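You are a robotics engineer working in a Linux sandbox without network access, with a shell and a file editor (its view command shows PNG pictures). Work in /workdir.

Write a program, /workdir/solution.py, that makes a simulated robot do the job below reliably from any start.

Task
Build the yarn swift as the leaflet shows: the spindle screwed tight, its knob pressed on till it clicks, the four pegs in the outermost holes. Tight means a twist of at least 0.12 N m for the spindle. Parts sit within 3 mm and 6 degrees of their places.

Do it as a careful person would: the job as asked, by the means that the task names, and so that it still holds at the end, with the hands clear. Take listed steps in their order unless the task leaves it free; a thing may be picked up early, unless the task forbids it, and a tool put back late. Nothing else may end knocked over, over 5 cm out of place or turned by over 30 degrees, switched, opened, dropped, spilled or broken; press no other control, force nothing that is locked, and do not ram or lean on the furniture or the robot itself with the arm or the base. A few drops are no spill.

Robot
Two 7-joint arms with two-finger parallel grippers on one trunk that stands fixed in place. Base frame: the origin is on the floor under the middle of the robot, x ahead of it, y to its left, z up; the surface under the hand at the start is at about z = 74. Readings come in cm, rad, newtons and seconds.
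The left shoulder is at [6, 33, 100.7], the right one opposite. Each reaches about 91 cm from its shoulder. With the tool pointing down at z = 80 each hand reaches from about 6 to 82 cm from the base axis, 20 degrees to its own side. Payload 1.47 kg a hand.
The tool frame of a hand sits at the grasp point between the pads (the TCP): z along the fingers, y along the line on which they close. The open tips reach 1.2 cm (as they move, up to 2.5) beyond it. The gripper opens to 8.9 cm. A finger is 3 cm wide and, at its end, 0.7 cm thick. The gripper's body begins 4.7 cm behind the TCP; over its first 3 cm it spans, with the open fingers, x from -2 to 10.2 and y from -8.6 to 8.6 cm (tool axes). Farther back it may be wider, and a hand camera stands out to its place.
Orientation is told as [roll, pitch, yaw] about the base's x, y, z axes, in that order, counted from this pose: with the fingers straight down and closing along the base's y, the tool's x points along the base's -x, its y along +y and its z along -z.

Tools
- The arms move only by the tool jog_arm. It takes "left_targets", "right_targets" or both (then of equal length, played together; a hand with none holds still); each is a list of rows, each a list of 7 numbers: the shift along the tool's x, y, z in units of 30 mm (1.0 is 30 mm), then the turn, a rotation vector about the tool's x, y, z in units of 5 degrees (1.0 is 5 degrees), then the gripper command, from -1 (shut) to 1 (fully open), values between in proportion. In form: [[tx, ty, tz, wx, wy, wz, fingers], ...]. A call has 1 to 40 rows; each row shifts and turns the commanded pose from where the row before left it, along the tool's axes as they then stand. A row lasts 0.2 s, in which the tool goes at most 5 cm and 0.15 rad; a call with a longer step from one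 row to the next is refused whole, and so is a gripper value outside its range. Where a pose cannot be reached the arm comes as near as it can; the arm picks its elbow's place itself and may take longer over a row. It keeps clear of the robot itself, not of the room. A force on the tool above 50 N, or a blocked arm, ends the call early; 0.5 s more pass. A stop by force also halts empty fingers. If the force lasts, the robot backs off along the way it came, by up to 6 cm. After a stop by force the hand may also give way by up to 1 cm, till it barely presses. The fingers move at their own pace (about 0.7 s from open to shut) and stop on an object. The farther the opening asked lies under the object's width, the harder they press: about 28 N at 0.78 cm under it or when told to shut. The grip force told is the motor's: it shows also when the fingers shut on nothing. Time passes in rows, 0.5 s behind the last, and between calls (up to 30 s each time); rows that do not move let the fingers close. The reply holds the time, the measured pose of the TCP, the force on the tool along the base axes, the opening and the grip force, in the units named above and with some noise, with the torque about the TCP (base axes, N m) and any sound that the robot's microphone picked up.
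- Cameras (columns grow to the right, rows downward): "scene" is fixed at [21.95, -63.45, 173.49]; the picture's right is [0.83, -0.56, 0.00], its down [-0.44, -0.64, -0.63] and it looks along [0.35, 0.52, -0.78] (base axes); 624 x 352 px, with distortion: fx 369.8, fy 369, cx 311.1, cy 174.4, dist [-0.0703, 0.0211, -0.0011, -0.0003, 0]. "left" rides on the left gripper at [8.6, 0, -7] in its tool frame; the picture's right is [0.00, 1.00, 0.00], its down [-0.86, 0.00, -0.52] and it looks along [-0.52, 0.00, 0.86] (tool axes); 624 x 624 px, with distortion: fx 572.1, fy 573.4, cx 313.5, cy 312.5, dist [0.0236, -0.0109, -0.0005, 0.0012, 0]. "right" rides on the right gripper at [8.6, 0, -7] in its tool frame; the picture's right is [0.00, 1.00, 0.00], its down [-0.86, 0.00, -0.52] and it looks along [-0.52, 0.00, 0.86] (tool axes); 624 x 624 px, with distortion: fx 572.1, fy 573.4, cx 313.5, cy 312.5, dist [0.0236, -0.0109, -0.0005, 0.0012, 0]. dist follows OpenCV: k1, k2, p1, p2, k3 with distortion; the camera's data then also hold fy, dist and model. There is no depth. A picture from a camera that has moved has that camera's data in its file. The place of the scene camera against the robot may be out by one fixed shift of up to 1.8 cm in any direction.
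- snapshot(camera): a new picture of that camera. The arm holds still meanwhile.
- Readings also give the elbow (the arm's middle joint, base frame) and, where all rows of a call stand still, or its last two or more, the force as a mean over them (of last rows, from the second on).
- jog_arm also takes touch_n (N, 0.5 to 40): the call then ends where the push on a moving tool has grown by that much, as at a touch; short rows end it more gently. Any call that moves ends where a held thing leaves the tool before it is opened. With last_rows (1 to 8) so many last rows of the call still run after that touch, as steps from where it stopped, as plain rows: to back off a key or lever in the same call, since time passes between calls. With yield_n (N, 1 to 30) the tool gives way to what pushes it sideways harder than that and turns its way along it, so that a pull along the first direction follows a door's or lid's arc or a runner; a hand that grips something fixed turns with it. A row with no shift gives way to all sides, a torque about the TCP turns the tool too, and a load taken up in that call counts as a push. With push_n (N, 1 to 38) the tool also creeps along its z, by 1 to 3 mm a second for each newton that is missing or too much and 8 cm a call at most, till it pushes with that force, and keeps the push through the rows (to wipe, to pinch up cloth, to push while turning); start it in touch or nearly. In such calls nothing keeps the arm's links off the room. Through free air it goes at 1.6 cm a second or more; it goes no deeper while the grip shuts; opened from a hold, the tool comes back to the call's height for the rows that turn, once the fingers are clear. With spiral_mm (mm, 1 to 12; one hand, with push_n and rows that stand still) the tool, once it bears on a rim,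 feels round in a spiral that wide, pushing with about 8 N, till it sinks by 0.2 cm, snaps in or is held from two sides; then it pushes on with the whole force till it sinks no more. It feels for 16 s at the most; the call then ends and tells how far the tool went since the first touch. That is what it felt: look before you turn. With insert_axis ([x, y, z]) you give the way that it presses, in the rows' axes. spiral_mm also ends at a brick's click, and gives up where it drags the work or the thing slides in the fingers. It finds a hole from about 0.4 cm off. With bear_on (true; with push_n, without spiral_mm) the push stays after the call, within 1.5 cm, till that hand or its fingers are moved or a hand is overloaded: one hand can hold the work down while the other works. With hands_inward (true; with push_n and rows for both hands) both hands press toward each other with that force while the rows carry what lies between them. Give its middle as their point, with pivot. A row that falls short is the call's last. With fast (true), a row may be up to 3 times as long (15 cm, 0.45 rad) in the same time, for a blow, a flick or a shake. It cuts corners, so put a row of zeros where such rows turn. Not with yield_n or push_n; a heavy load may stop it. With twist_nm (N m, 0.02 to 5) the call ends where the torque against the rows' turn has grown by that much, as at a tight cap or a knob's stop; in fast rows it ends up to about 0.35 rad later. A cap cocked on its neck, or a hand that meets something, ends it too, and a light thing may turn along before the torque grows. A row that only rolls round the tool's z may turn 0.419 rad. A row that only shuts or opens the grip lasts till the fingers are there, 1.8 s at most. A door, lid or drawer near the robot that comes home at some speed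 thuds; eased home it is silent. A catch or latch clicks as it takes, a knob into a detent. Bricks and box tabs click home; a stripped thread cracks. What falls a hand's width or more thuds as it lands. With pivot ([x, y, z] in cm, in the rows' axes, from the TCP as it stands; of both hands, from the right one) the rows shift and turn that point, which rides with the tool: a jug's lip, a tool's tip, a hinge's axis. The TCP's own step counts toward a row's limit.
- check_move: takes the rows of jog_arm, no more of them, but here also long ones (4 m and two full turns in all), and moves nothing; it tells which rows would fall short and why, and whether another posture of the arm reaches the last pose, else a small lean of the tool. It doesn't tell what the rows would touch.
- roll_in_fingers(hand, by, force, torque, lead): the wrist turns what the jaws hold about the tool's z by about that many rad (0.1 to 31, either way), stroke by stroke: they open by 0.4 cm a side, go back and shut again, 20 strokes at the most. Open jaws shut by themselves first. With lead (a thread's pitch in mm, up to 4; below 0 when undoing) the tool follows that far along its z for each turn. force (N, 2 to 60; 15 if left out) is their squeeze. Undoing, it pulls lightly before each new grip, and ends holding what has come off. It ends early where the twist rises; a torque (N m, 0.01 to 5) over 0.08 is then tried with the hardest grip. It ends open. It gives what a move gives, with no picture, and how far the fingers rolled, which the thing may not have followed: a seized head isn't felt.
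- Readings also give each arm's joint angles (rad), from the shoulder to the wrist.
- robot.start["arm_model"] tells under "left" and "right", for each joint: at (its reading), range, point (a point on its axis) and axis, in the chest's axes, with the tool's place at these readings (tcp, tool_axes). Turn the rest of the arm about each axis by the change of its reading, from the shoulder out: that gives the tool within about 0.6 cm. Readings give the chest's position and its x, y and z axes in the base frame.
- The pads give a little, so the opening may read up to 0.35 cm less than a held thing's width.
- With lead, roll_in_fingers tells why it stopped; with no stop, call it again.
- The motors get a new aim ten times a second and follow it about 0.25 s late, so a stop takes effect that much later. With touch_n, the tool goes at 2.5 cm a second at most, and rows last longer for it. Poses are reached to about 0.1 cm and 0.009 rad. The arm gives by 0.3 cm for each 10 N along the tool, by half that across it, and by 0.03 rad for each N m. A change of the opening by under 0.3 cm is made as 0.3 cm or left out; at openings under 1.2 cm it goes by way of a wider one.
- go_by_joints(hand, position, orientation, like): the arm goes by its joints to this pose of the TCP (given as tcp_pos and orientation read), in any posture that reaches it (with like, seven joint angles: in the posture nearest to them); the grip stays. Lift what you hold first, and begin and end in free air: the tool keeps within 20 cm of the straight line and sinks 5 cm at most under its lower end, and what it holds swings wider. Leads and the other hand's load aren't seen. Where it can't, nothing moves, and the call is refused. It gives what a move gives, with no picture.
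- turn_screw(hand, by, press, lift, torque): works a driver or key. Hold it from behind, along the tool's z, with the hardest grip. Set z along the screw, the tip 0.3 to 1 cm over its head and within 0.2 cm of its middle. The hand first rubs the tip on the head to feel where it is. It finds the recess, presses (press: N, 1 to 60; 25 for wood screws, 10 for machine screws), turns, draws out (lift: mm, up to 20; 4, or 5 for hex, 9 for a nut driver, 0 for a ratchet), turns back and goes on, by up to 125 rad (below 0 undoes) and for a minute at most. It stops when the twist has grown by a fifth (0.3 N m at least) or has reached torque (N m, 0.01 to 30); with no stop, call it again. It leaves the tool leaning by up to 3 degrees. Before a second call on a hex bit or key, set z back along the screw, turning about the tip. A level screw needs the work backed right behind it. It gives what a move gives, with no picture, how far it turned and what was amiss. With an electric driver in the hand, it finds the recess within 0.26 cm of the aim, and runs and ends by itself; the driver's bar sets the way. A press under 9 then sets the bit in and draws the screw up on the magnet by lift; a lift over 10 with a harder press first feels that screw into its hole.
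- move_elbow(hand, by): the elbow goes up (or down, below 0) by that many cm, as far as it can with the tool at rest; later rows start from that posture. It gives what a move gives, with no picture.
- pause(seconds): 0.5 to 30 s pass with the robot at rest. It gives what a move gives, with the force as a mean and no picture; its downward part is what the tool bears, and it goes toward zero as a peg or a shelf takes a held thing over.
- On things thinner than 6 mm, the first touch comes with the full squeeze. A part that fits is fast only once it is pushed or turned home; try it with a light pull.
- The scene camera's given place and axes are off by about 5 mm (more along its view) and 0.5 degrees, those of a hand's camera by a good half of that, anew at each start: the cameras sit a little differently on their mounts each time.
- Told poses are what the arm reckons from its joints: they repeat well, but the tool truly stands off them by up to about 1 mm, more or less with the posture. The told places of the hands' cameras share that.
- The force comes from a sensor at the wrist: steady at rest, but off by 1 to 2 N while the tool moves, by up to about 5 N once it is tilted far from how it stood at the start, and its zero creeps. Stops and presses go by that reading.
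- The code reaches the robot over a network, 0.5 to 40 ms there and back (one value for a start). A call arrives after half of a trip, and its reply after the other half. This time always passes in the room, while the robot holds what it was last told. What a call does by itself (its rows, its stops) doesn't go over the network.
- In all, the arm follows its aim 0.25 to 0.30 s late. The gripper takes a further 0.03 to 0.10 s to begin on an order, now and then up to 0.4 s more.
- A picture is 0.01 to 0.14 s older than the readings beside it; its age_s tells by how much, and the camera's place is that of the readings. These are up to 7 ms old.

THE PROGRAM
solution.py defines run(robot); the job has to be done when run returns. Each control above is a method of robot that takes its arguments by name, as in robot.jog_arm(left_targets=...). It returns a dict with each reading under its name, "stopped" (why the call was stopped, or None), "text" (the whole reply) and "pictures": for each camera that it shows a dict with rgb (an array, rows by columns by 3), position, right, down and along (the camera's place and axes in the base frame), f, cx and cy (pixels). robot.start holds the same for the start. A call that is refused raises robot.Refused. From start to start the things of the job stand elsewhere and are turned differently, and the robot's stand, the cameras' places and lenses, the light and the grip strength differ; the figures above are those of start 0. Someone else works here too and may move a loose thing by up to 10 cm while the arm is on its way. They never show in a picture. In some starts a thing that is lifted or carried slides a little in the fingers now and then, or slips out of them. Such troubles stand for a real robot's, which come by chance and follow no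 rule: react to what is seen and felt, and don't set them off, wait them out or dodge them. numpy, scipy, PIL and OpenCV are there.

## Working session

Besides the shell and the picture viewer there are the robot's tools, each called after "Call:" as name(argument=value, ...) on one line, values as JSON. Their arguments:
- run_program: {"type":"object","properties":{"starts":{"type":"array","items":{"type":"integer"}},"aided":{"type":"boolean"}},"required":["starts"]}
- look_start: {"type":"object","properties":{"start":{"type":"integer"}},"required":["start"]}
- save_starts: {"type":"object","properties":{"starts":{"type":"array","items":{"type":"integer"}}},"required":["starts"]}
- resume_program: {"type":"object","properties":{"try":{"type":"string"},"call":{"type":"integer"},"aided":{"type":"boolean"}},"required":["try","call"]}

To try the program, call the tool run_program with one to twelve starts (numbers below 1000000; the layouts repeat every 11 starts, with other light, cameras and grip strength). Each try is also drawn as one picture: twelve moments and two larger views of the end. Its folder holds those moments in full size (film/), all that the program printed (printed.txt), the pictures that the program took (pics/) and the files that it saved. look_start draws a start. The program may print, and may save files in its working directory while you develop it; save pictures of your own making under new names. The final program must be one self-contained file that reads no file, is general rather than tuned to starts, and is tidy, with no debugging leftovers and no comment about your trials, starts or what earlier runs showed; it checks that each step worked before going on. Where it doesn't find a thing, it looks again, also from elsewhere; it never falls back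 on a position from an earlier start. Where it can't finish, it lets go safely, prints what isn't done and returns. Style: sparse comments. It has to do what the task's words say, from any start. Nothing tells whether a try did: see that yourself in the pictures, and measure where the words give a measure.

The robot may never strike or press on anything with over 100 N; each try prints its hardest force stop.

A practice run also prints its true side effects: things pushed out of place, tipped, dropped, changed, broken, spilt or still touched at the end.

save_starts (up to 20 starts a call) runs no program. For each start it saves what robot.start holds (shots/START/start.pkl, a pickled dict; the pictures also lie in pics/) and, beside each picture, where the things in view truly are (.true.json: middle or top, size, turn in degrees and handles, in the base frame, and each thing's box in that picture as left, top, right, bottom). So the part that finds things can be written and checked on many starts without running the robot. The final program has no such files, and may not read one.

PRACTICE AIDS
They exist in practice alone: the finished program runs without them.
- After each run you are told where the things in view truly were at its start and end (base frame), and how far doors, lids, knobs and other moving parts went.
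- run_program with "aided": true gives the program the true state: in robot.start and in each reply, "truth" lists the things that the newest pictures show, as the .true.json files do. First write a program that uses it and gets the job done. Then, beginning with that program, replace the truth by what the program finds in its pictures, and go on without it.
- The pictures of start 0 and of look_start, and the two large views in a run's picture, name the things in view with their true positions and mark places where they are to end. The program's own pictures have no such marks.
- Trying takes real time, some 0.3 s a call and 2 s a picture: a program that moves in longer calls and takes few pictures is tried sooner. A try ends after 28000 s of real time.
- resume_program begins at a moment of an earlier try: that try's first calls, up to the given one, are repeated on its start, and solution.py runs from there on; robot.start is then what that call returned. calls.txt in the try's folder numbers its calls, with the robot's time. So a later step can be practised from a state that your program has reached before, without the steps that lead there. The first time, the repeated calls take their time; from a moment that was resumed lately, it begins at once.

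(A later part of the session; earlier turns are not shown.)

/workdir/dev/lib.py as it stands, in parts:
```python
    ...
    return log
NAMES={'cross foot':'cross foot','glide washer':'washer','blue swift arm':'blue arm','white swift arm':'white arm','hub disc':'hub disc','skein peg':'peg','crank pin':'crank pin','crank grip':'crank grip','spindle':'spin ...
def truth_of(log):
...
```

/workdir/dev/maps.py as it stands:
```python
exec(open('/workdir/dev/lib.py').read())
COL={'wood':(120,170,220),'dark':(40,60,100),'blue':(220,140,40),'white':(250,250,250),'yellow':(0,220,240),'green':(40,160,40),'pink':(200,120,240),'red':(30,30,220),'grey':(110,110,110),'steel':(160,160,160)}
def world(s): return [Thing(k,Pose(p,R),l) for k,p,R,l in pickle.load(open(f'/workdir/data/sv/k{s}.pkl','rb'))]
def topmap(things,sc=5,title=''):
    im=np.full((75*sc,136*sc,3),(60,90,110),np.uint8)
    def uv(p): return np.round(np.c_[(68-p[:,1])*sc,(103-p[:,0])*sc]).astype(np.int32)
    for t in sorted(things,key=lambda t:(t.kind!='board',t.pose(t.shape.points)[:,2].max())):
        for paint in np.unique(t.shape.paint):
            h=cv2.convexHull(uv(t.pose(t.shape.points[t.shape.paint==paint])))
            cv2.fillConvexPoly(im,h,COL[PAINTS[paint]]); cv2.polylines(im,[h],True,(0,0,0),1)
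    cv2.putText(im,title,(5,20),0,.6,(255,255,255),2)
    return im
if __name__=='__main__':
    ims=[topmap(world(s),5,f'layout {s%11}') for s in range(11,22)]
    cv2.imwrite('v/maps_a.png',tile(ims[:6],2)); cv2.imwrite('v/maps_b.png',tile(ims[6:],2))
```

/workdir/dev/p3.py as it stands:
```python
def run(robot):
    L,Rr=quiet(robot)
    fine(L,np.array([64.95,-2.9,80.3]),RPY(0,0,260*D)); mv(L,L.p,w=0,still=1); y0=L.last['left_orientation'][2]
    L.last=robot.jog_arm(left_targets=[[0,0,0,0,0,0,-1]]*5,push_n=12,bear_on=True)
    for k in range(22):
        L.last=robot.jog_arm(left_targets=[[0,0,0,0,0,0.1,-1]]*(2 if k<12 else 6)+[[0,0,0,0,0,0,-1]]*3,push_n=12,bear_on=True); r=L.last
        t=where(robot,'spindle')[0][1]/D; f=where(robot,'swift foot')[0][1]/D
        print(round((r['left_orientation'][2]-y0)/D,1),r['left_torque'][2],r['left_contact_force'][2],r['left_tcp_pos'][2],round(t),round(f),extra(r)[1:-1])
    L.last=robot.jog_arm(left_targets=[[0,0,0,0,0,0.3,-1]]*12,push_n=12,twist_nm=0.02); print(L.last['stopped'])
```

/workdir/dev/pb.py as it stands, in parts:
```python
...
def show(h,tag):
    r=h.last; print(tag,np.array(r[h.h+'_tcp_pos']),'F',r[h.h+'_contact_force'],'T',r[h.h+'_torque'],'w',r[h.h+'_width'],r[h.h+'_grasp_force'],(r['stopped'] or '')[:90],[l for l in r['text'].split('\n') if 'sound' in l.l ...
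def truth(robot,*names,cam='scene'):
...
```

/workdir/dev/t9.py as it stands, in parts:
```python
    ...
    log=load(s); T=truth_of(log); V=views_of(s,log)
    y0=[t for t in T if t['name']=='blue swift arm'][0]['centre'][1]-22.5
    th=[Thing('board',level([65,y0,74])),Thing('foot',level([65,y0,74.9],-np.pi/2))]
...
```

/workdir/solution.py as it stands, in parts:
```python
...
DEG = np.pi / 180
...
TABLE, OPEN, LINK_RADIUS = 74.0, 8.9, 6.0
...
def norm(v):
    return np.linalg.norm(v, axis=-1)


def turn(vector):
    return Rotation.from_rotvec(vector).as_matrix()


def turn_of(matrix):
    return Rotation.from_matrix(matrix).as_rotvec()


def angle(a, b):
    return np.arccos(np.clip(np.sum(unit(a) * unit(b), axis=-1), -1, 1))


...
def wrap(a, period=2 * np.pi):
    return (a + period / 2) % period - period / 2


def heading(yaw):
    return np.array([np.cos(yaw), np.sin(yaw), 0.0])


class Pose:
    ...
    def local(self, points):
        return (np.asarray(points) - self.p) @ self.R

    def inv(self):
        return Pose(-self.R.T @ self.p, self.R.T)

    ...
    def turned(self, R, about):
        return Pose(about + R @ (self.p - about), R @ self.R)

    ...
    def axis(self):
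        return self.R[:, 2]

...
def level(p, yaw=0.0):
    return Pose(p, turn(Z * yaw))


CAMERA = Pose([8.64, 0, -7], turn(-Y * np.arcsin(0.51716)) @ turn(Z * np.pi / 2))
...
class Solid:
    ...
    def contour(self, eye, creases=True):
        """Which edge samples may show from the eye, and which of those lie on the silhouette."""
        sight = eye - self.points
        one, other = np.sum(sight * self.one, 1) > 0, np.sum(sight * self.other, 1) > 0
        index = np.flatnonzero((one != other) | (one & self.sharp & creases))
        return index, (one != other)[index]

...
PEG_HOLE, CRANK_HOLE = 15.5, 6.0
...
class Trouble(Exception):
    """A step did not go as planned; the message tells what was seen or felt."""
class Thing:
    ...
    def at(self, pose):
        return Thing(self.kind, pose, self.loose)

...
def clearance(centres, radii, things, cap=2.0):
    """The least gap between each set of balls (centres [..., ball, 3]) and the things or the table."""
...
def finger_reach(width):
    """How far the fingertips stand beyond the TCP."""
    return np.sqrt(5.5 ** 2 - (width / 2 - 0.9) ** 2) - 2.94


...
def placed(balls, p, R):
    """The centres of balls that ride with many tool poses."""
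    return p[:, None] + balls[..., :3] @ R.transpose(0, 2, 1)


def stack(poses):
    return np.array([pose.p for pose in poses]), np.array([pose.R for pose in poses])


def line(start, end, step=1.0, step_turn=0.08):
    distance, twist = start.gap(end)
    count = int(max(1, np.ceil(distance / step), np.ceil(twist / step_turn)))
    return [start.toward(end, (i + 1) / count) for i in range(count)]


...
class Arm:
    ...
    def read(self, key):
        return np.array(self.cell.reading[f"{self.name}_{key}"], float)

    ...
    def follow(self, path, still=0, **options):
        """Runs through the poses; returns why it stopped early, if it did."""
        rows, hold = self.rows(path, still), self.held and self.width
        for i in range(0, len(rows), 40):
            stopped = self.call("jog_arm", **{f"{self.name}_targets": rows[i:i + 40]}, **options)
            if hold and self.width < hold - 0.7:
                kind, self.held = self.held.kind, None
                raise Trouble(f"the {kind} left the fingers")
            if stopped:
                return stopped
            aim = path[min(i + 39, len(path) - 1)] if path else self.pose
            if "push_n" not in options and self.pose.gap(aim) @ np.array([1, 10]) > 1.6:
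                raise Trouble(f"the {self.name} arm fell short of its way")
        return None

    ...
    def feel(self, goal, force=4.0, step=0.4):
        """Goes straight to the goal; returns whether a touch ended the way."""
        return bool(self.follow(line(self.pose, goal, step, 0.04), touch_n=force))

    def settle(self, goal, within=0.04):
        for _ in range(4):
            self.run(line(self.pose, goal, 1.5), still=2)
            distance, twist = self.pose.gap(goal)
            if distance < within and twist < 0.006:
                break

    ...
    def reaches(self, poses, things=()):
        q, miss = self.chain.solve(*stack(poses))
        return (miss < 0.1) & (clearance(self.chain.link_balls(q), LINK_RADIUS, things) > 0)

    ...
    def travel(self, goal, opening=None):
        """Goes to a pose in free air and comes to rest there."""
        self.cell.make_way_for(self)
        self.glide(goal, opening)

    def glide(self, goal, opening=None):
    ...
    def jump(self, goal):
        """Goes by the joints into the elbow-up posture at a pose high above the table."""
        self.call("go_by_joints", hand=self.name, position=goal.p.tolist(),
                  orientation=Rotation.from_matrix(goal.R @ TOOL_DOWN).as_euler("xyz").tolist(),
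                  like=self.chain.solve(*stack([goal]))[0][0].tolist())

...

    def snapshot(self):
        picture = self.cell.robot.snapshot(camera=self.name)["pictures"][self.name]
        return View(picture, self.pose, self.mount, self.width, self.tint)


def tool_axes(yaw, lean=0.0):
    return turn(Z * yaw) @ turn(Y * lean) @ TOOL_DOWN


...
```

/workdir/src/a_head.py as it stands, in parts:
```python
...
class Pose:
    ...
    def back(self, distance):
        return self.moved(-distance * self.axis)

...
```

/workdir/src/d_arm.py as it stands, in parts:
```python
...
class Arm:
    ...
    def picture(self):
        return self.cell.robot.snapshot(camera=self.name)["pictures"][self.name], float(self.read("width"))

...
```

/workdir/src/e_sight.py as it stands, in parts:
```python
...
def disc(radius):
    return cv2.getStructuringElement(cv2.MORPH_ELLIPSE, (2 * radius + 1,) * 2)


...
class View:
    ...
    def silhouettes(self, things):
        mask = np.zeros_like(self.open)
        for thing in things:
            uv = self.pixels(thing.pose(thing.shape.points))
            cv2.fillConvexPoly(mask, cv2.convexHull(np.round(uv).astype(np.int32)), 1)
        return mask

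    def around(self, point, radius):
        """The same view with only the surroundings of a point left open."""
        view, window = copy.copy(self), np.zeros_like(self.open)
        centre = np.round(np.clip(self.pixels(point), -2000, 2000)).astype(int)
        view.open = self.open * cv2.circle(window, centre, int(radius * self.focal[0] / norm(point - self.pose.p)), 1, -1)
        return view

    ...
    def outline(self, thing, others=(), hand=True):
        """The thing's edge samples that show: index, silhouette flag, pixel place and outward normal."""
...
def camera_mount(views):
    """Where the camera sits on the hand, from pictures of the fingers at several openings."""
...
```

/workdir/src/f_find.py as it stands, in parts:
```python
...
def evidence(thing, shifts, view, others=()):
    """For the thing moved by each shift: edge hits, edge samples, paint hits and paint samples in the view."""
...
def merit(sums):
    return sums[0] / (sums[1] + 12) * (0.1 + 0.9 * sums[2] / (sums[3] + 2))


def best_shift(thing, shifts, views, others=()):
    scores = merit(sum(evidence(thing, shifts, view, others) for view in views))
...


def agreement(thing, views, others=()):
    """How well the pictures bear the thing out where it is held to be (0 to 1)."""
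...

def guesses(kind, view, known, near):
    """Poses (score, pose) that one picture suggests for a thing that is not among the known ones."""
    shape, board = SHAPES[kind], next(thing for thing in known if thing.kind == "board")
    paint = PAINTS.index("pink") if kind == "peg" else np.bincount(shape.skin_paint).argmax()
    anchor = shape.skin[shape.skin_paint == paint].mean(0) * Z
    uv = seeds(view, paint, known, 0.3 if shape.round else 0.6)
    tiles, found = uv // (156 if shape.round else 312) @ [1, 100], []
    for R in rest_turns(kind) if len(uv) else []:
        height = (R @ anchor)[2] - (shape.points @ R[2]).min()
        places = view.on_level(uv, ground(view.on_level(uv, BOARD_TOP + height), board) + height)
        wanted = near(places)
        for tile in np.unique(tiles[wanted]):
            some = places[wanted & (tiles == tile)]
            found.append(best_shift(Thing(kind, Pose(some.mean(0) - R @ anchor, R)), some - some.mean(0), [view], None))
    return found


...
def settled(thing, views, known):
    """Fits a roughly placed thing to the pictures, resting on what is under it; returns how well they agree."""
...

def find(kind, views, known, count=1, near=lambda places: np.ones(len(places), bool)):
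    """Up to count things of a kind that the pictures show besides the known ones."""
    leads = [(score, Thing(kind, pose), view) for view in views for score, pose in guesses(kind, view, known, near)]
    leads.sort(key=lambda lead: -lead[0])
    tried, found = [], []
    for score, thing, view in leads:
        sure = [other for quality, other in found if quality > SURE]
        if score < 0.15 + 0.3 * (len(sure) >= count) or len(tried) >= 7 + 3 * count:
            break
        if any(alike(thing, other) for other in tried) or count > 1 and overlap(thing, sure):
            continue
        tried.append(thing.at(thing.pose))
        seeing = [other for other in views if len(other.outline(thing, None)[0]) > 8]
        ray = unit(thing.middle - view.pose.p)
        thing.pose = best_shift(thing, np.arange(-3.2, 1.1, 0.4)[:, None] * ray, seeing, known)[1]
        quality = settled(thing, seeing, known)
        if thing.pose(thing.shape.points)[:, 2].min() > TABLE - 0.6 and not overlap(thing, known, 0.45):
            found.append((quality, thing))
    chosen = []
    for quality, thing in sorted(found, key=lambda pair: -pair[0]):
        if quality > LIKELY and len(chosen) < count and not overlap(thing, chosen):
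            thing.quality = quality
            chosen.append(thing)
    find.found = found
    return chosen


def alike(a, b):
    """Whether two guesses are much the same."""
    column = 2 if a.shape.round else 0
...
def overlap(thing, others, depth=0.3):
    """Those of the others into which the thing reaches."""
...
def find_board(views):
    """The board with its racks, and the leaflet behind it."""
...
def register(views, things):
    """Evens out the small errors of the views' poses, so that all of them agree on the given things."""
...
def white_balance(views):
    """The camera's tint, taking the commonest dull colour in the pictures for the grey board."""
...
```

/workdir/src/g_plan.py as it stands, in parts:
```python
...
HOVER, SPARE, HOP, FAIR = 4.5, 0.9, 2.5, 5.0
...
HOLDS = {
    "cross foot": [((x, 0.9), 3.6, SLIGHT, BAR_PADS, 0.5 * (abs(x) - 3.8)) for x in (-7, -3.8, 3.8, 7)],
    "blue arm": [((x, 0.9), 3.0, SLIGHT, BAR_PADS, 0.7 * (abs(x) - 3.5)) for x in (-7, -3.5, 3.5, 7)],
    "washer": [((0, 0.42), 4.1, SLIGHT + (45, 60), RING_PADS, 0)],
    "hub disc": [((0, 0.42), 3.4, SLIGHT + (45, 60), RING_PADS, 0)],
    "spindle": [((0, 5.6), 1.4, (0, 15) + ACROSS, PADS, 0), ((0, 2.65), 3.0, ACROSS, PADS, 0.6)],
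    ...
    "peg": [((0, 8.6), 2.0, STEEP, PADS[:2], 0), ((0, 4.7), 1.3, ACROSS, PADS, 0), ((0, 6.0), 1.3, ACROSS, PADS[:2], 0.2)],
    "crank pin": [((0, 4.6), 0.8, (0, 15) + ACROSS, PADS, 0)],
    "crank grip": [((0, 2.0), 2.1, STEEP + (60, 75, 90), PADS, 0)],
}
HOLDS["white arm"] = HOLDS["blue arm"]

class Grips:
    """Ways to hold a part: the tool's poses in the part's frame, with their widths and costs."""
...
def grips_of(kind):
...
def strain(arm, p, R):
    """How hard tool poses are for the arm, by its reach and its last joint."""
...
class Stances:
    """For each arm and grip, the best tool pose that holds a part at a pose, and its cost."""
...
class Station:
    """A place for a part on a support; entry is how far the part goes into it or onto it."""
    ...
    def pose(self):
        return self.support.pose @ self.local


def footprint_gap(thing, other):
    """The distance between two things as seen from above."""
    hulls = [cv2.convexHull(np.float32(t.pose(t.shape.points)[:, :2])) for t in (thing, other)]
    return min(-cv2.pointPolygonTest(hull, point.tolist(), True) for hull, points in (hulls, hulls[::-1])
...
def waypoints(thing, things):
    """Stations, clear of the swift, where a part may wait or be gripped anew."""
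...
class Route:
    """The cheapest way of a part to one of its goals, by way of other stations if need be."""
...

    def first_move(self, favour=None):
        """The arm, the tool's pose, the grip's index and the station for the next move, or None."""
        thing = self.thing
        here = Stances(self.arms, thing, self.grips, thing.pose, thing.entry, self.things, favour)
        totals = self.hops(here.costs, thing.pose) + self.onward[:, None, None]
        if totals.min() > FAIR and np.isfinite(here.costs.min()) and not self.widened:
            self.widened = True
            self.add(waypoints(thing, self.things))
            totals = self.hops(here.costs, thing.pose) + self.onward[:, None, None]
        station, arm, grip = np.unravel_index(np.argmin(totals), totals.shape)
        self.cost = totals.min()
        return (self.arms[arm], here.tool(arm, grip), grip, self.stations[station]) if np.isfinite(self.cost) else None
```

```bash
cd /workdir; python3 - <<'EOF'
s=open('src/f_find.py').read()
s=s.replace('''def guesses(kind, view, known, near):''','''def guesses(kind, view, known):''')
s=s.replace('''        wanted = near(places)
        for tile in np.unique(tiles[wanted]):
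            some = places[wanted & (tiles == tile)]
''','''        for tile in np.unique(tiles):
            some = places[tiles == tile]
''')
s=s.replace('''def find(kind, views, known, count=1, near=lambda places: np.ones(len(places), bool)):
    """Up to count things of a kind that the pictures show besides the known ones."""
    leads = [(score, Thing(kind, pose), view) for view in views for score, pose in guesses(kind, view, known, near)]
''','''def find(kind, views, known, count, least, refuted=()):
    """Up to count things of a kind that the pictures show, with at least that agreement, besides the known ones."""
    leads = [(score, Thing(kind, pose), view) for view in views for score, pose in guesses(kind, view, known)]
''')
s=s.replace('''        if quality > LIKELY and len(chosen) < count and not overlap(thing, chosen):
            thing.quality = quality
            chosen.append(thing)
    find.found = found
''','''        doubt = any(other.kind == kind and alike(thing, other) for other in refuted)
        if quality > (SURE if doubt else least) and len(chosen) < count and not overlap(thing, chosen):
            chosen.append(thing)
''')
open('src/f_find.py','w').write(s)
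s=open('src/g_plan.py').read()
s=s.replace('''        return self.support.pose @ self.local
''','''        return self.support.pose @ self.local

    @property
    def mouth(self):
        return self.pose.p + self.entry * Z
''')
open('src/g_plan.py','w').write(s)
EOF
cat > src/h_cell.py <<'EOF'


# ---------------------------------------------------------------- keeping track

PARTS = ["foot", "blue arm", "white arm", "cross foot", "peg", "peg", "peg", "peg", "washer", "hub disc", "knob",
         "crank grip", "spindle", "crank pin"]
ABOVE_PEGS = 85.3
SHIFT = [0.25, 0.25, 0.2, 1e-4, 1e-4, 1e-4]
IN_HAND = [0.1, 0.03, 0.1, 0.015, 0.05, 0.015]
IN_HOLE = [0.1, 0.1, 0.1, 0.04, 0.04, 0.02]


def overlooks(arm, swivel=0.0, distance=42):
    """Poses from which the arm's camera covers its half of the table."""
    for x, y in (70, 50), (70, 28), (70, 6), (45, 6), (45, 28), (45, 50):
        R = tool_axes(np.pi + swivel * arm.side, (25 if x > 50 else 10) * DEG)
        yield Pose([x, y * arm.side, BOARD_TOP] - R @ CAMERA([0, 0, distance]), R)


def showing(views, thing, others):
    """The views that show enough of the thing to judge it."""
    return [view for view in views if len(view.outline(thing, others)[0]) >
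            min(150, 0.5 * len(thing.shape.contour(thing.pose.local(view.pose.p))[0]))]


def sweep(things, views, turns, about, shifts, others=()):
    """The best score and motion of the things as one body, among all these turns about a point and shifts."""
    trials = []
    for R in turns:
        motion = Pose().turned(R, about)
        moved = [thing.at(motion @ thing.pose) for thing in things]
        scores = merit(sum(evidence(thing, shifts, view, moved + list(others)) for thing in moved for view in views))
        trials.append((scores.max(), motion.moved(shifts[np.argmax(scores)])))
    return max(trials, key=lambda trial: trial[0])


def move(things, motion):
    for thing in things:
        thing.pose = motion @ thing.pose


def grid(one, other, reach, step):
    steps = np.arange(-round(reach / step), round(reach / step) + 1) * step
    return np.array([a * one + b * other for a in steps for b in steps])


class Cell:
    """The two arms and what is known of the things on the table."""

    def __init__(self, robot):
        self.robot, self.reading = robot, robot.start
        self.arms = [Arm(self, name) for name in ("left", "right")]
        self.parts = [Thing(kind, Pose([*TABLE_MIDDLE, TABLE])) for kind in PARTS]
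        self.things, self.lost, self.refuted = [], list(self.parts), []
        self.foot = self.parts[0]
        self.base, self.rotor = [self.foot], []

    @property
    def free(self):
        """The parts that lie about."""
        taken = self.base + self.rotor + [arm.held for arm in self.arms]
        return [thing for thing in self.things if thing.loose and thing not in taken]

    def make_way_for(self, arm):
        for other in self.arms:
            if other is not arm and other.pose.gap(other.rest)[0] > 5:
                other.glide(other.rest)

    def lose(self, thing):
        self.things.remove(thing)
        self.lost.append(thing)

    def survey(self):
        for arm in self.arms:
            arm.jump(arm.rest)
        views = []
        for arm in self.arms:
            pictures = []
            for pose in overlooks(arm):
                arm.travel(pose, OPEN)
                pictures.append(arm.picture())
                if len(pictures) == 1:
                    fingers = [arm.view(pictures[0])]
                    for opening in 6.6, 4.4, 2.2:
                        arm.fingers(opening)
                        fingers.append(arm.view())
                    arm.mount = camera_mount(fingers)
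            arm.tint = white_balance([arm.view(picture) for picture in pictures])
            views += [arm.view(picture) for picture in pictures]
        self.things += find_board(views)
        register(views, self.things)
        self.seek(views, SURE)
        self.search(views)

    def seek(self, views, least):
        """Takes the lost parts back among the known things as far as the pictures show them."""
        for thing in list(self.lost):
            if thing.station and thing.station.entry and self.on_station(thing, views) > least:
                self.lost.remove(thing)
                self.things.append(thing)
        for kind in sorted({thing.kind for thing in self.lost}, key=PARTS.index):
            wanted = [thing for thing in self.lost if thing.kind == kind]
            for found in find(kind, views, self.things, len(wanted), least, self.refuted):
                thing = min(wanted, key=lambda thing: norm(thing.middle - found.middle))
                thing.pose, thing.entry, thing.station = found.pose, 0.0, None
                wanted.remove(thing)
                self.lost.remove(thing)
                self.things.append(thing)

    def search(self, views=()):
        """Looks for the lost parts, first around their last places, then all over the table and from other sides."""
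        views = list(views)
        for swivel, distance in [(0.0, 42)][len(views):] + [(0.7, 36), (-0.7, 39)]:
            spots = [(arm, pose) for arm in self.arms for pose in overlooks(arm, swivel, distance)
                     if self.lost and arm.reaches(*stack([pose]), self.things)[0] and arm.room([pose], self.things)[0] > 1]
            spots.sort(key=lambda spot: norm(spot[1](CAMERA([0, 0, distance])) - self.lost[0].middle))
            for batch in spots[:3], spots[3:]:
                if not self.lost:
                    return
                for arm, pose in sorted(batch, key=lambda spot: spot[0].name):
                    arm.travel(pose, OPEN)
                    views.append(arm.view())
                    register(views[-1:], self.things)
                self.review(views[-len(batch):])
                self.seek(views, SURE)
            self.seek(views, LIKELY)
        if self.lost:
            raise Trouble(f"the {self.lost[0].kind} is nowhere to be seen")

    def on_station(self, thing, views):
        """Fits a part to the pictures on the way into its station; returns how well they agree."""
        station, others = thing.station, [other for other in self.things if other is not thing]
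        trial = thing.at(station.pose)
        trial.pose = best_shift(trial, np.arange(0, station.entry + 0.3, 0.1)[:, None] * Z, views, others)[1]
        fit([trial], views, IN_HOLE, (8, 5, 3), others)
        quality = agreement(trial, views, others)
        if quality > LIKELY:
            thing.pose, thing.entry = trial.pose, max(station.mouth[2] - trial.pose.p[2], 0.01)
        return quality

    def follow_swift(self, views):
        """Brings the base, which may slide, and the rotor, which turns on it, up to date."""
        for group, play in (self.base, 0.3), (self.rotor, 0.005):
            if self.foot not in self.things or not group:
                return
            hub, others = self.foot.pose.p, [thing for thing in self.things if thing not in group]
            fit(group, views, [play, play, 0.005, 1e-4, 1e-4, 0.05], others=self.things, frame=Pose(hub))
            scores = [agreement(thing, seeing, self.things) for thing in group[:2]
                      if (seeing := showing(views, thing, self.things))]
            if scores and max(scores) < 0.45:
                span, shifts = (45, grid(X, Y, 11, 0.35)) if group is self.base else (90, np.zeros((1, 3)))
                turns = [turn(Z * yaw * DEG) for yaw in np.arange(-span, span + 1, 1.5)]
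                score, motion = sweep(group[:2], views, turns, hub, shifts, others if group is self.rotor else ())
                if score > LIKELY:
                    move(group, motion)
                    fit(group, views, [play, play, 0.005, 1e-4, 1e-4, 0.05], others=self.things, frame=Pose(self.foot.pose.p))
            if group is self.base:
                move(self.rotor, Pose(self.foot.pose.p - hub))

    def review(self, views, focus=None):
        """Checks the things in view against the pictures; those that are not where they were count as lost."""
        self.follow_swift(views)
        for thing in self.free:
            seeing = views if thing is focus else showing(views, thing, self.things)
            if seeing and (thing is focus or agreement(thing, seeing, self.things) < 0.4):
                before = thing.at(thing.pose)
                quality = self.on_station(thing, seeing) if thing.entry else settled(thing, seeing, self.things)
                if quality < (0.4 if thing is focus else LIKELY):
                    thing.pose = before.pose
                    self.refuted.append(before)
                    self.lose(thing)

    def check_hold(self, arm, view):
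        """Corrects how the part sits in the fingers by the picture, and blanks the part out of it."""
        thing = arm.held.at(view.tool @ arm.hold)
        pads = view.tool @ Pose([0, 0, finger_reach(arm.span) - 0.7])
        fit([thing], [view], IN_HAND, (8, 5, 3), frame=pads)
        if agreement(thing, [view]) < 0.45:
            turns = [turn(pads.R[:, 1] * tilt * DEG) for tilt in range(-45, 46, 3)]
            trial = thing.at(thing.pose)
            move([trial], sweep([trial], [view], turns, pads.p, grid(pads.R[:, 0], pads.axis, 2, 0.12))[1])
            fit([trial], [view], IN_HAND, (8, 5, 3), frame=pads)
            thing = max(thing, trial, key=lambda each: agreement(each, [view]) - 0.1 * (each is trial))
        arm.hold = view.tool.inv() @ thing.pose
        view.open = view.open * (1 - cv2.dilate(view.silhouettes([thing]), disc(4)))

    def correct(self, arm, views, things, slack, reaches, window=None):
        """Shifts the arm's reckoning, and the views with it, so that the things lie where they are known to."""
        copies = [thing.at(thing.pose) for thing in things]
        others = copies + [thing for thing in self.things if thing not in things and thing is not arm.held]
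        point = arm.pose.p if window is None else window
        parts = views if window is None else [view.around(window, 3.0) for view in views]
        shift = point - fit(copies, parts, slack, reaches, others, Pose(point))(point)
        arm.offset = arm.offset + shift
        for view in views:
            view.pose = view.pose.moved(shift)

    def beside(self, arm, hover, opening):
        """A pose for a second picture: to one side of the hover pose, and higher than a standing peg."""
        things, poses = [thing for thing in self.things if thing is not arm.held], []
        balls = arm.balls(None if arm.held else round(opening, 1))
        for side, up in itertools.product((8, -8, 5, -5), (0, 3)):
            pose = hover.back(2).moved(side * hover.R[:, 1])
            while (pose(balls[:, :3])[:, 2] - balls[:, 3]).min() < ABOVE_PEGS:
                pose = pose.back(0.5).moved(0.15 * Z)
            poses.append(pose.back(up))
        p, R = stack(poses)
        costs = strain(arm, p, R) + np.repeat([0, 0, 1.5, 1.5], 2) + np.tile([0, 0.7], 4) + 0.01 * norm(p - arm.pose.p)
        costs[(clearance(placed(balls, p, R), balls[:, 3], things) < 1.2) | ~arm.reaches(p, R, things)] = np.inf
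        return poses[np.argmin(costs)] if np.isfinite(costs.min()) else hover.back(3)

    def inspect(self, arm, poses, opening=None, focus=None):
        """Takes pictures from the poses and brings the arm's reckoning and the things up to date with them."""
        views = []
        for pose in poses:
            arm.travel(pose, opening)
            views.append(arm.view())
            if arm.held:
                self.check_hold(arm, views[-1])
        arm.offset = np.zeros(3)
        self.correct(arm, views, [thing for thing in self.things if thing is not arm.held], SHIFT, (14, 9, 6, 4, 3))
        self.review(views, focus)
        self.seek(views, SURE)
        return views
EOF
cat > src/i_job.py <<'EOF'


# ---------------------------------------------------------------- the job

PROBES = [np.zeros(3)] + [radius * heading(i * np.pi / 3 + radius) for radius in (0.17, 0.32) for i in (0, 3, 1, 4, 2, 5)]


def liking(marks):
    """A cost for tool poses close to marked ones: (arm, pose, cost) each."""
    def favour(arm, p, R):
        return sum(cost * ((norm(p - pose.p) < 0.8) & (np.sum(R * pose.R, (1, 2)) > 2.975))
                   for other, pose, cost in marks if other is arm)
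    return favour


class Builder(Cell):
    def take(self, route, failed):
        """Picks the part up; returns the arm and the station to bring it to, or None if it has to be planned anew."""
        thing, looked = route.thing, []
        for _ in range(5):
            choice = route.first_move(liking(failed + looked))
            if choice is None:
                return self.unblock(route)
            arm, tool, grip, station = choice
            width, hover = route.grips.widths[grip], tool.back(HOVER)
            if looked and looked[0][0] is arm and looked[0][1].gap(tool) @ np.array([1, 8]) < 2.2:
                break
            self.inspect(arm, [self.beside(arm, hover, width + SPARE), hover], width + SPARE, thing)
            if self.lost:
                return None
            looked = [(arm, tool, -1.5)]
        else:
            raise Trouble(f"the {thing.kind} does not keep still")
        failed.append((arm, tool, 1.5))
        if abs(arm.opening - width - SPARE) > 0.05:
            arm.fingers(width + SPARE)
        arm.settle(hover, 0.08)
        for _ in range(2):
            if arm.feel(tool, 3.5):
                if norm(arm.pose.p - tool.p) > 0.4:
                    raise Trouble(f"the fingers met something on their way to the {thing.kind}")
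                arm.run([arm.pose.moved(0.1 * Z)])
                break
            if norm(arm.pose.p - tool.p) < 0.05:
                break
        arm.fingers(0)
        if abs(arm.read("width") - width) > 0.2 + 0.05 * width:
            arm.fingers(width + SPARE)
            raise Trouble(f"the fingers did not close on the {thing.kind} as planned")
        arm.held, arm.span = thing, width
        arm.hold = route.grips.poses[grip].inv().moved(arm.pose.local(tool.p) * [1, 0, 1])
        lift, thing.entry, thing.station = thing.entry + 2.5, 0.0, None
        if arm.feel(arm.pose.moved(lift * Z), 8, 0.5):
            self.release(arm)
            raise Trouble(f"the {thing.kind} does not come free")
        return arm, station

    def stance(self, arm, station, favour=None):
        """The cost and the tool's pose for setting the held part down at the station."""
        grips = Grips([arm.hold.inv()], [arm.span], [0])
        stances = Stances([arm], arm.held, grips, station.pose, station.entry, self.things, favour)
        return stances.costs[0, 0], stances.tool(0, 0)

    def leave(self, arm, station):
        """Sets the held part down at the station and looks whether it stays there."""
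        thing, looked, above = arm.held, [], (station.entry + 1.0) * Z
        for _ in range(4):
            cost, tool = self.stance(arm, station, liking(looked))
            if not np.isfinite(cost) or self.in_the_way(thing.at(station.pose), 0.1, thing):
                raise Trouble(f"there is no room to set the {thing.kind} down")
            if looked and looked[0][1].gap(tool) @ np.array([1, 8]) < 2.2:
                break
            views = self.inspect(arm, [self.beside(arm, tool.moved(above), None), tool.moved(above)])
            near = [other for other in self.things if other is not thing and
                    other.shape.distance(other.pose.local(station.mouth)) < 2]
            if near:
                self.correct(arm, views, near, [0.1, 0.1, 0.06] + SHIFT[3:], (6, 4, 3), station.mouth)
            looked = [(arm, tool, -3.0)]
        thing.station = station
        self.insert(arm, tool, station.entry)
        self.release(arm)
        thing.entry = station.entry
        self.inspect(arm, [arm.pose], focus=thing)

    def insert(self, arm, seat, entry):
        """Lowers the held part until it bears; where it bears on a rim, feels for the hole around that place."""
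        height = entry + 0.35
        for probe in PROBES:
            arm.settle(seat.moved(probe + height * Z))
            arm.feel(seat.moved(probe - 0.3 * Z), 3, 0.25)
            left = arm.pose.p[2] - seat.p[2]
            if left < 0.25 or not entry and left < 0.6:
                return
            height = left + 0.35
            arm.run([arm.pose.moved(0.35 * Z)])
        arm.feel(arm.pose.moved((entry + 1 - left) * Z), 8)
        raise Trouble(f"the {arm.held.kind} does not go in")

    def release(self, arm):
        arm.held = None
        arm.fingers(arm.span + SPARE)
        arm.run(line(arm.pose, arm.pose.back(HOVER), 1.0))

    def in_the_way(self, ghost, margin, apart=None):
        return [thing for thing in self.free if thing is not apart and thing is not ghost and
                thing.pose(thing.shape.points)[:, 2].max() > ghost.pose.p[2] - 0.3 and footprint_gap(ghost, thing) < margin]

    def unblock(self, route):
        """Moves aside a part that keeps the hands from the route's part."""
        thing = route.thing
        neighbours = sorted((other for other in self.free if other is not thing and other not in self.moving),
                            key=lambda other: min(footprint_gap(thing.at(pose), other) for pose in (thing.pose, route.goals[0].pose)))
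        for count in range(1, min(len(neighbours), 4) + 1):
            for aside in [neighbours[count - 1:count], neighbours[:count]][:count]:
                if Route(self.arms, thing, route.goals, [other for other in self.things if other not in aside]).first_move():
                    return self.park(aside[-1])
        raise Trouble(f"no way was found to handle the {thing.kind}")

    def park(self, thing):
        self.bring(thing, waypoints(thing, self.things))

    def sits(self, thing, station):
        off = thing.pose.p - station.pose.p
        if not station.entry:
            return thing.station is station
        return norm(off[:2]) < 0.3 and off[2] < 0.28 and angle(thing.pose.axis, station.pose.axis) < 6 * DEG

    def recover(self):
        """Empties and clears the hands, and finds what is lost."""
        for arm in self.arms:
            if arm.held:
                stations = waypoints(arm.held, self.things)
                costs = [self.stance(arm, station)[0] + station.cost for station in stations]
                if not np.isfinite(min(costs, default=np.inf)):
                    raise Trouble(f"there is no place to put the {arm.held.kind} down")
                self.leave(arm, stations[np.argmin(costs)])
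        self.search()

    def bring(self, thing, goals):
        """Moves a part until the pictures show it at one of the goals."""
        route, failed, troubles = None, [], []
        self.moving.append(thing)
        for _ in range(14):
            try:
                self.recover()
                if any(self.sits(thing, goal) for goal in goals):
                    return self.moving.remove(thing)
                if len(goals) == 1:
                    self.clear(thing, goals[0])
                route = route or Route(self.arms, thing, goals, self.things)
                taken = self.take(route, failed)
                if taken:
                    self.leave(*taken)
                else:
                    route = None
            except Trouble as trouble:
                route = None
                troubles.append(str(trouble))
                print(f"Trying again: {trouble}.")
                if len(troubles) > 5:
                    break
        raise Trouble(f"the {thing.kind} could not be brought to its place")

    def clear(self, part, goal):
        """Parks the parts that are where this one is to go, or that it would put out of reach."""
        ghost, others = part.at(goal.pose), [thing for thing in self.things if thing is not part]
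        for thing in self.free:
            gap = footprint_gap(ghost, thing)
            if thing not in self.moving and gap < 6 and not part.shape.round:
                grips = grips_of(thing.kind)
                now, then = ((Stances(self.arms, thing, grips, thing.pose, thing.entry, room).costs + grips.costs).min()
                             for room in (others, others + [ghost]))
                if gap < 0.7 or then > now + 2:
                    self.park(thing)
            elif thing not in self.moving and thing in self.in_the_way(ghost, 0.5):
                self.park(thing)

    def mount(self, thing, station, group):
        self.bring(thing, [station])
        thing.pose = station.pose
        group.append(thing)

    def tighten(self, spindle):
        """Runs the spindle down by its collar, stroke by stroke, and proves the twist with a slow last stroke."""
        def natural(arm):
            reach = self.foot.pose.p - arm.chain.shoulder
            return np.pi + np.arctan2(reach[1], reach[0])

        def collar(yaw):
            return Pose(self.foot.pose.p + 5.35 * Z, tool_axes(natural(arm) + yaw))

        def stroke(count, step, twist):
            arm.settle(collar(2.1), 0.06)
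            arm.fingers(0)
            if abs(arm.read("width") - 3.0) > 0.35:
                raise Trouble("the fingers did not close on the spindle's collar")
            path = [arm.pose @ level([0, 0, 0], step * (i + 1)) for i in range(count)]
            stopped = arm.follow(path, push_n=7, twist_nm=twist)
            arm.fingers(4.6)
            arm.run([collar(yaw) for yaw in np.linspace(wrap(arm.pose.yaw - collar(0).yaw), 2.1, 32)[1:]])
            return "torque" in (stopped or "")

        arm = min(self.arms, key=lambda each: norm(self.foot.pose.p - each.chain.shoulder))
        for _ in range(4):
            hover = collar(2.1).back(HOVER)
            self.inspect(arm, [self.beside(arm, hover, 4.6), hover], 4.6, spindle)
            if spindle not in self.things or not self.sits(spindle, spindle.station):
                raise Trouble("the spindle does not stand in its hole")
            if arm.feel(collar(2.1)):
                raise Trouble("the fingers met something on their way to the collar")
            tight = any(stroke(35, 0.12, 0.09) for _ in range(12)) and stroke(40, 0.0175, 0.19)
            arm.run(line(arm.pose, hover))
            spindle.station = Station(self.foot, Pose([0, 0, 0.4]), 2.0)
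            self.inspect(arm, [arm.pose], focus=spindle)
            if tight and self.sits(spindle, spindle.station):
                spindle.pose = spindle.station.pose
                return self.base.append(spindle)
        raise Trouble("the spindle did not screw tight")

    def press(self, knob, seat):
        """Presses the knob with the shut fingertips until it clicks."""
        grips = Grips([Pose([0, 0, 2.3 + finger_reach(0)], tool_axes(0))], [0.0], [0])
        for force in 30, 40, 40:
            stances = Stances(self.arms, knob, grips, seat.pose, 1.0, self.things)
            best = np.argmin(stances.costs[:, 0])
            arm, tool = self.arms[best], stances.tool(best, 0)
            self.inspect(arm, [tool.back(3)], 0.0, knob)
            arm.settle(tool.back(1.4))
            arm.feel(tool, 3)
            arm.follow(line(arm.pose, tool.back(-1.6), 0.07), touch_n=force)
            clicked = "click" in self.reading["text"]
            arm.run(line(arm.pose, tool.back(HOVER)))
            if clicked:
                return
        raise Trouble("the knob did not click")

    def build(self):
        self.moving = []
        self.survey()
        foot, blue, white, cross_foot, *pegs, washer, hub_disc, knob, crank_grip, spindle, crank_pin = self.parts
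        if np.sin(foot.pose.yaw) > 0:
            foot.pose = foot.pose @ level([0, 0, 0], np.pi)
        self.mount(cross_foot, Station(foot, level([0, 0, 0], np.pi / 2), 2.4), self.base)
        self.bring(spindle, [Station(foot, Pose([0, 0, 1.15]), 1.25)])
        self.tighten(spindle)
        self.mount(washer, Station(spindle, Pose([0, 0, 3.3]), 4.4), self.base)
        self.mount(blue, Station(spindle, level([0, 0, 4.1], np.pi / 4), 3.6), self.rotor)
        self.mount(white, Station(blue, level([0, 0, 0], -np.pi / 2), 3.6), self.rotor)
        self.mount(hub_disc, Station(spindle, Pose([0, 0, 5.9]), 1.8), self.base)
        self.bring(knob, [Station(spindle, Pose([0, 0, 7.2]), 0.5)])
        seat = Station(spindle, Pose([0, 0, 6.7]), 1.0)
        knob.station = seat
        self.press(knob, seat)
        knob.pose = seat.pose
        self.base.append(knob)
        for bar, side in (white, -1), (white, 1), (blue, 1), (blue, -1):
            hole = Station(bar, Pose([side * PEG_HOLE, 0, 0.3]), 1.5)
            peg = min((peg for peg in pegs if peg not in self.rotor), key=lambda peg: self.effort(peg, hole))
            self.mount(peg, hole, self.rotor)
        self.mount(crank_pin, Station(white, Pose([CRANK_HOLE, 0, 0.3]), 1.5), self.rotor)
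        self.mount(crank_grip, Station(crank_pin, Pose([0, 0, 2.1]), 4.1), self.rotor)
        self.make_way_for(None)

    def effort(self, thing, goal):
        route = Route(self.arms, thing, [goal], self.things)
        route.widened = True
        route.first_move()
        return min(route.cost, FAIR + HOP) - 0.01 * thing.pose.p[1] + 5 * (thing.pose.axis[2] < 0.9)


def run(robot):
    builder = Builder(robot)
    try:
        builder.build()
    except Trouble as trouble:
        print(f"Not done: {trouble}.")
EOF
cat > dev/wrap.py <<'EOF'


# ================= dev wrapper =================
import pickle, time, traceback
np.set_printoptions(precision=2, suppress=True, linewidth=200)
_L = open('log.txt', 'w'); _REC = []; _S = dict(n=0, truth={}, t0=time.time(), pics=0)
NAMES={'cross foot':'cross foot','glide washer':'washer','blue swift arm':'blue arm','white swift arm':'white arm','hub disc':'hub disc','skein peg':'peg','crank pin':'crank pin','crank grip':'crank grip','spindle':'spindle','spindle knob':'knob','swift foot':'foot'}
def _log(*a): print(f"#{_S['n']} {time.time()-_S['t0']:.0f}s", *a, file=_L, flush=True)
def _tr(thing):
    c = [t for t in _S.get('last') or [] if NAMES.get(t['name']) == thing.kind]
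    if not c: return ''
    t = min(c, key=lambda t: norm(t['centre'] - thing.middle))
    return f" |err {thing.middle - t['centre']} tilt {angle(thing.pose.axis, Z)/DEG:.1f}/{t['tilt']}" + ('' if thing.shape.round else f" dyaw {wrap(thing.pose.yaw/DEG - t['yaw'], 180):.1f}")
class _Robot:
    def __init__(s, r): s.r, s.start, s.Refused = r, r.start, r.Refused
    def __getattr__(s, name):
        def f(**k):
            r = getattr(s.r, name)(**k); _S['n'] += 1
            if name == 'snapshot':
                _S['last'] = r.get('truth'); _S['pics'] += 1
                for t in r.get('truth') or []:
                    key = t['name']; old = _S['truth'].setdefault(key, [])
                    if not any(norm(np.array(t['centre']) - c) < 1.0 for c in old): old.append(np.array(t['centre'])); _S['pics'] > 18 and _log('   truth', key, t['centre'], 'tilt', t['tilt'])
            else:
                h = k.get('hand') or ('left' if 'left_targets' in k else 'right')
                opts = {a: b for a, b in k.items() if a.endswith('_n') or a.endswith('_nm')}
                snd = {a: b for a, b in r.items() if 'sound' in a.lower() and b}
                if r['stopped'] or opts or snd or _S.get('verbose'):
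                    _log('    ', name, h, len(k.get(h + '_targets', [])), opts, (r['stopped'] or '')[:60], 'p', np.array(r[h + '_tcp_pos']), 'F', np.array(r[h + '_contact_force']), 'T', np.round(r[h + '_torque'], 3).tolist(), 'w', r[h + '_width'], snd or '')
                for word in ('click', 'thud', 'crack'):
                    if word in r['text']: _log('    TEXT', r['text'][max(0, r['text'].index(word) - 60):r['text'].index(word) + 40].replace('\n', ' '))
            return r
        return f
def _wrap(cls, name, before=None, after=None):
    old = getattr(cls, name)
    def f(*a, **k):
        x = before and before(*a, **k)
        try: r = old(*a, **k)
        except Trouble as t:
            if not hasattr(t, 'seen'): t.seen = 1; _log('TROUBLE in', name, ':', t)
            raise
        after and after(r, x, *a, **k)
        return r
    setattr(cls, name, f)
def _state(c):
    ix = lambda t: c.parts.index(t)
    return dict(n=_S['n'], fixed=[(t.kind, t.pose.p, t.pose.R) for t in c.things if not t.loose], parts=[(t.pose.p, t.pose.R, t.entry, t.station and (t.station.support.kind, t.station.support.pose.p, t.station.local.p, t.station.local.R, t.station.entry)) for t in c.parts], lost=[ix(t) for t in c.lost], base=[ix(t) for t in c.base], rotor=[ix(t) for t in c.rotor],
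        arms=[dict(mount=(a.mount.p, a.mount.R), tint=a.tint, offset=a.offset, opening=a.opening, span=a.span, width=a.width, held=a.held and ix(a.held), hold=a.hold and (a.hold.p, a.hold.R)) for a in c.arms])
def _rec(c, tag): _REC.append(dict(_state(c), tag=tag)); pickle.dump(_REC, open('states.pkl', 'wb'))
def _lean(t): return f"lean{angle(t.axis,-Z)/DEG:.0f}{'u' if t.R[2,0]>0 else 'd'} yaw{np.arctan2(-t.R[1,0],-t.R[0,0])/DEG:.0f}"
def _after_inspect(views, x, c, arm, poses, opening=None, focus=None):
    _rec(c, 'inspect')
    _log('  inspect', arm.name, len(poses), 'offset', arm.offset, (f"{focus.kind} q{agreement(focus, views, c.things):.2f} at {focus.middle}" + _tr(focus)) if focus else 'foot' + _tr(c.foot), 'LOST ' + str([t.kind for t in c.lost]) if c.lost else '')
def _before_hold(c, arm, view): return arm.hold, view.open
def _after_hold(r, x, c, arm, view):
    m = arm.held.shape.middle; d = turn_of(arm.hold.R @ x[0].R.T) / DEG; v = copy.copy(view); v.open = x[1]; t = arm.held.at(view.tool @ arm.hold)
    _log('  hold', arm.held.kind, 'mid', arm.hold(m) - x[0](m), 'origin', arm.hold.p - x[0].p, 'rot', d.round(1), f'q{agreement(t, [v]):.2f}', _tr(t))
_wrap(Cell, 'inspect', None, _after_inspect)
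_wrap(Cell, 'check_hold', _before_hold, _after_hold)
_wrap(Cell, 'correct', lambda c, arm, *a: arm.offset, lambda r, x, c, arm, v, t, s, re, w=None: w is not None and _log('  aim shift', arm.offset - x))
_wrap(Cell, 'lose', lambda c, t: _log('  LOSE', t.kind, t.middle))
_wrap(Cell, 'seek', lambda c, v, l: list(c.lost), lambda r, x, c, v, l: [_log('  FOUND', t.kind, t.middle, f'tilt {angle(t.pose.axis, Z)/DEG:.0f} q{agreement(t, v, c.things):.2f}') for t in x if t not in c.lost])
_wrap(Cell, 'survey', None, lambda r, x, c: _rec(c, 'survey'))
_wrap(Route, 'first_move', None, lambda r, x, ro, f=None: f and _log('  plan', ro.thing.kind, r and f"{ro.cost:.1f} {r[0].name} w{ro.grips.widths[r[2]]} c{ro.grips.costs[r[2]]:.1f} {_lean(r[1])} -> {r[3].support.kind} {'goal' if r[3] in ro.goals else 'via'}"))
_wrap(Builder, 'bring', lambda c, t, g: (_log('BRING', t.kind, t.middle, len(g)), _rec(c, 'bring ' + t.kind)))
_wrap(Builder, 'take', None, lambda r, x, c, ro, f: r and _log('  taken w', r[0].read('width'), 'grip', r[0].read('grasp_force')))
_wrap(Builder, 'leave', lambda c, a, s: None)
_wrap(Builder, 'insert', lambda c, arm, seat, e: _log('  insert', _lean(seat), 'told seat', seat.p - arm.offset), lambda r, x, c, arm, seat, e: _log('  inserted off', arm.pose.p - seat.p))
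_wrap(Builder, 'tighten', lambda c, t: (_log('TIGHTEN'), _rec(c, 'tighten')))
_wrap(Builder, 'press', lambda c, *a: (_log('PRESS'), _rec(c, 'press')))
_run = run
def run(robot):
    try: _run(_Robot(robot))
    except Exception: print(traceback.format_exc()[-1200:]); _log(traceback.format_exc())
    _log('END', 'pics', _S['pics'], 'cpu', round(time.process_time())); print('calls', _S['n'], 'real', round(time.time() - _S['t0']), 'cpu', round(time.process_time()))
EOF
cat > dev/build.py <<'EOF'
import glob,sys
s=''.join(open(f).read() for f in sorted(glob.glob('/workdir/src/*.py')))
for f in sys.argv[1:]: s+=open(f'/workdir/dev/{f}.py').read()
compile(s,'solution.py','exec'); open('/workdir/solution.py','w').write(s); print(len(s.splitlines()),'lines')
EOF
python3 dev/build.py wrap
```

```text
1856 lines
```

Call:
run_program(starts=[18], aided=true)

```text
start 18: the program ran to its end; ended at 962 s after 498 calls; force stops 0; side effects: swi knob is still touched; picture: runs/019_start18/film.png
truly, at the start (base frame, cm): cross foot middle [66.6, 53.2, 76.0], turned -137.0 degrees; glide washer middle [61.6, -4.1, 75.8], turned 147.0 degrees; blue swift arm middle [52.5, 34.5, 75.8], turned -90.0 degrees; white swift arm middle [52.5, -10.5, 75.8], turned -90.0 degrees; hub disc middle [81.9, -25.3, 75.3], turned 146.0 degrees; skein peg middle [73.6, -2.2, 79.7], turned -179.0 degrees; skein peg middle [60.9, -19.1, 79.7], turned 11.0 degrees; skein peg middle [81.4, -18.1, 79.7], turned 100.0 degrees; skein peg middle [71.4, -16.3, 79.7], turned -10.0 degrees; crank pin middle [67.4, 36.0, 78.0], turned 155.0 degrees; crank grip middle [72.1, 37.3, 76.7], turned -74.0 degrees; spindle middle [69.8, 29.5, 76.2], turned -97.0 degrees; spindle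 knob middle [63.8, -27.6, 76.1], turned -7.0 degrees; swift foot middle [65.0, 12.0, 76.1], turned -90.0 degrees; swift work board middle [65.0, 12.0, 75.4], turned -90.0 degrees
truly, at the end (base frame, cm): cross foot middle [65.2, 12.0, 76.1], turned 169.0 degrees; glide washer middle [65.2, 12.0, 78.9], turned -161.0 degrees; blue swift arm middle [65.3, 12.0, 80.2], turned 124.0 degrees; white swift arm middle [65.3, 12.0, 80.2], turned -146.0 degrees; hub disc middle [65.3, 12.0, 81.5], turned 165.0 degrees; skein peg middle [75.5, -18.6, 80.1], turned 172.0 degrees; skein peg middle [61.0, -19.1, 79.7], turned 11.0 degrees; skein peg middle [81.4, -18.1, 79.7], turned 100.0 degrees; skein peg middle [71.5, -16.3, 79.7], turned -10.0 degrees; crank pin middle [67.4, 36.0, 78.0], turned 155.0 degrees; crank grip middle [72.1, 37.3, 76.7], turned -74.0 degrees; spindle knob middle [65.3, 12.0, 83.1], turned -38.0 degrees; swift foot middle [65.3, 12.0, 76.1], turned -101.0 degrees; swift work board middle [65.0, 12.0, 75.4], turned -90.0 degrees; swift leaflet middle [93.3, 17.7, 87.3], turned -90.0 degrees
Trying again: there is no room to set the hub disc down.
Trying again: the knob does not go in.
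Not done: the left arm fell short of its way.
calls 498 real 1846 cpu 111
```

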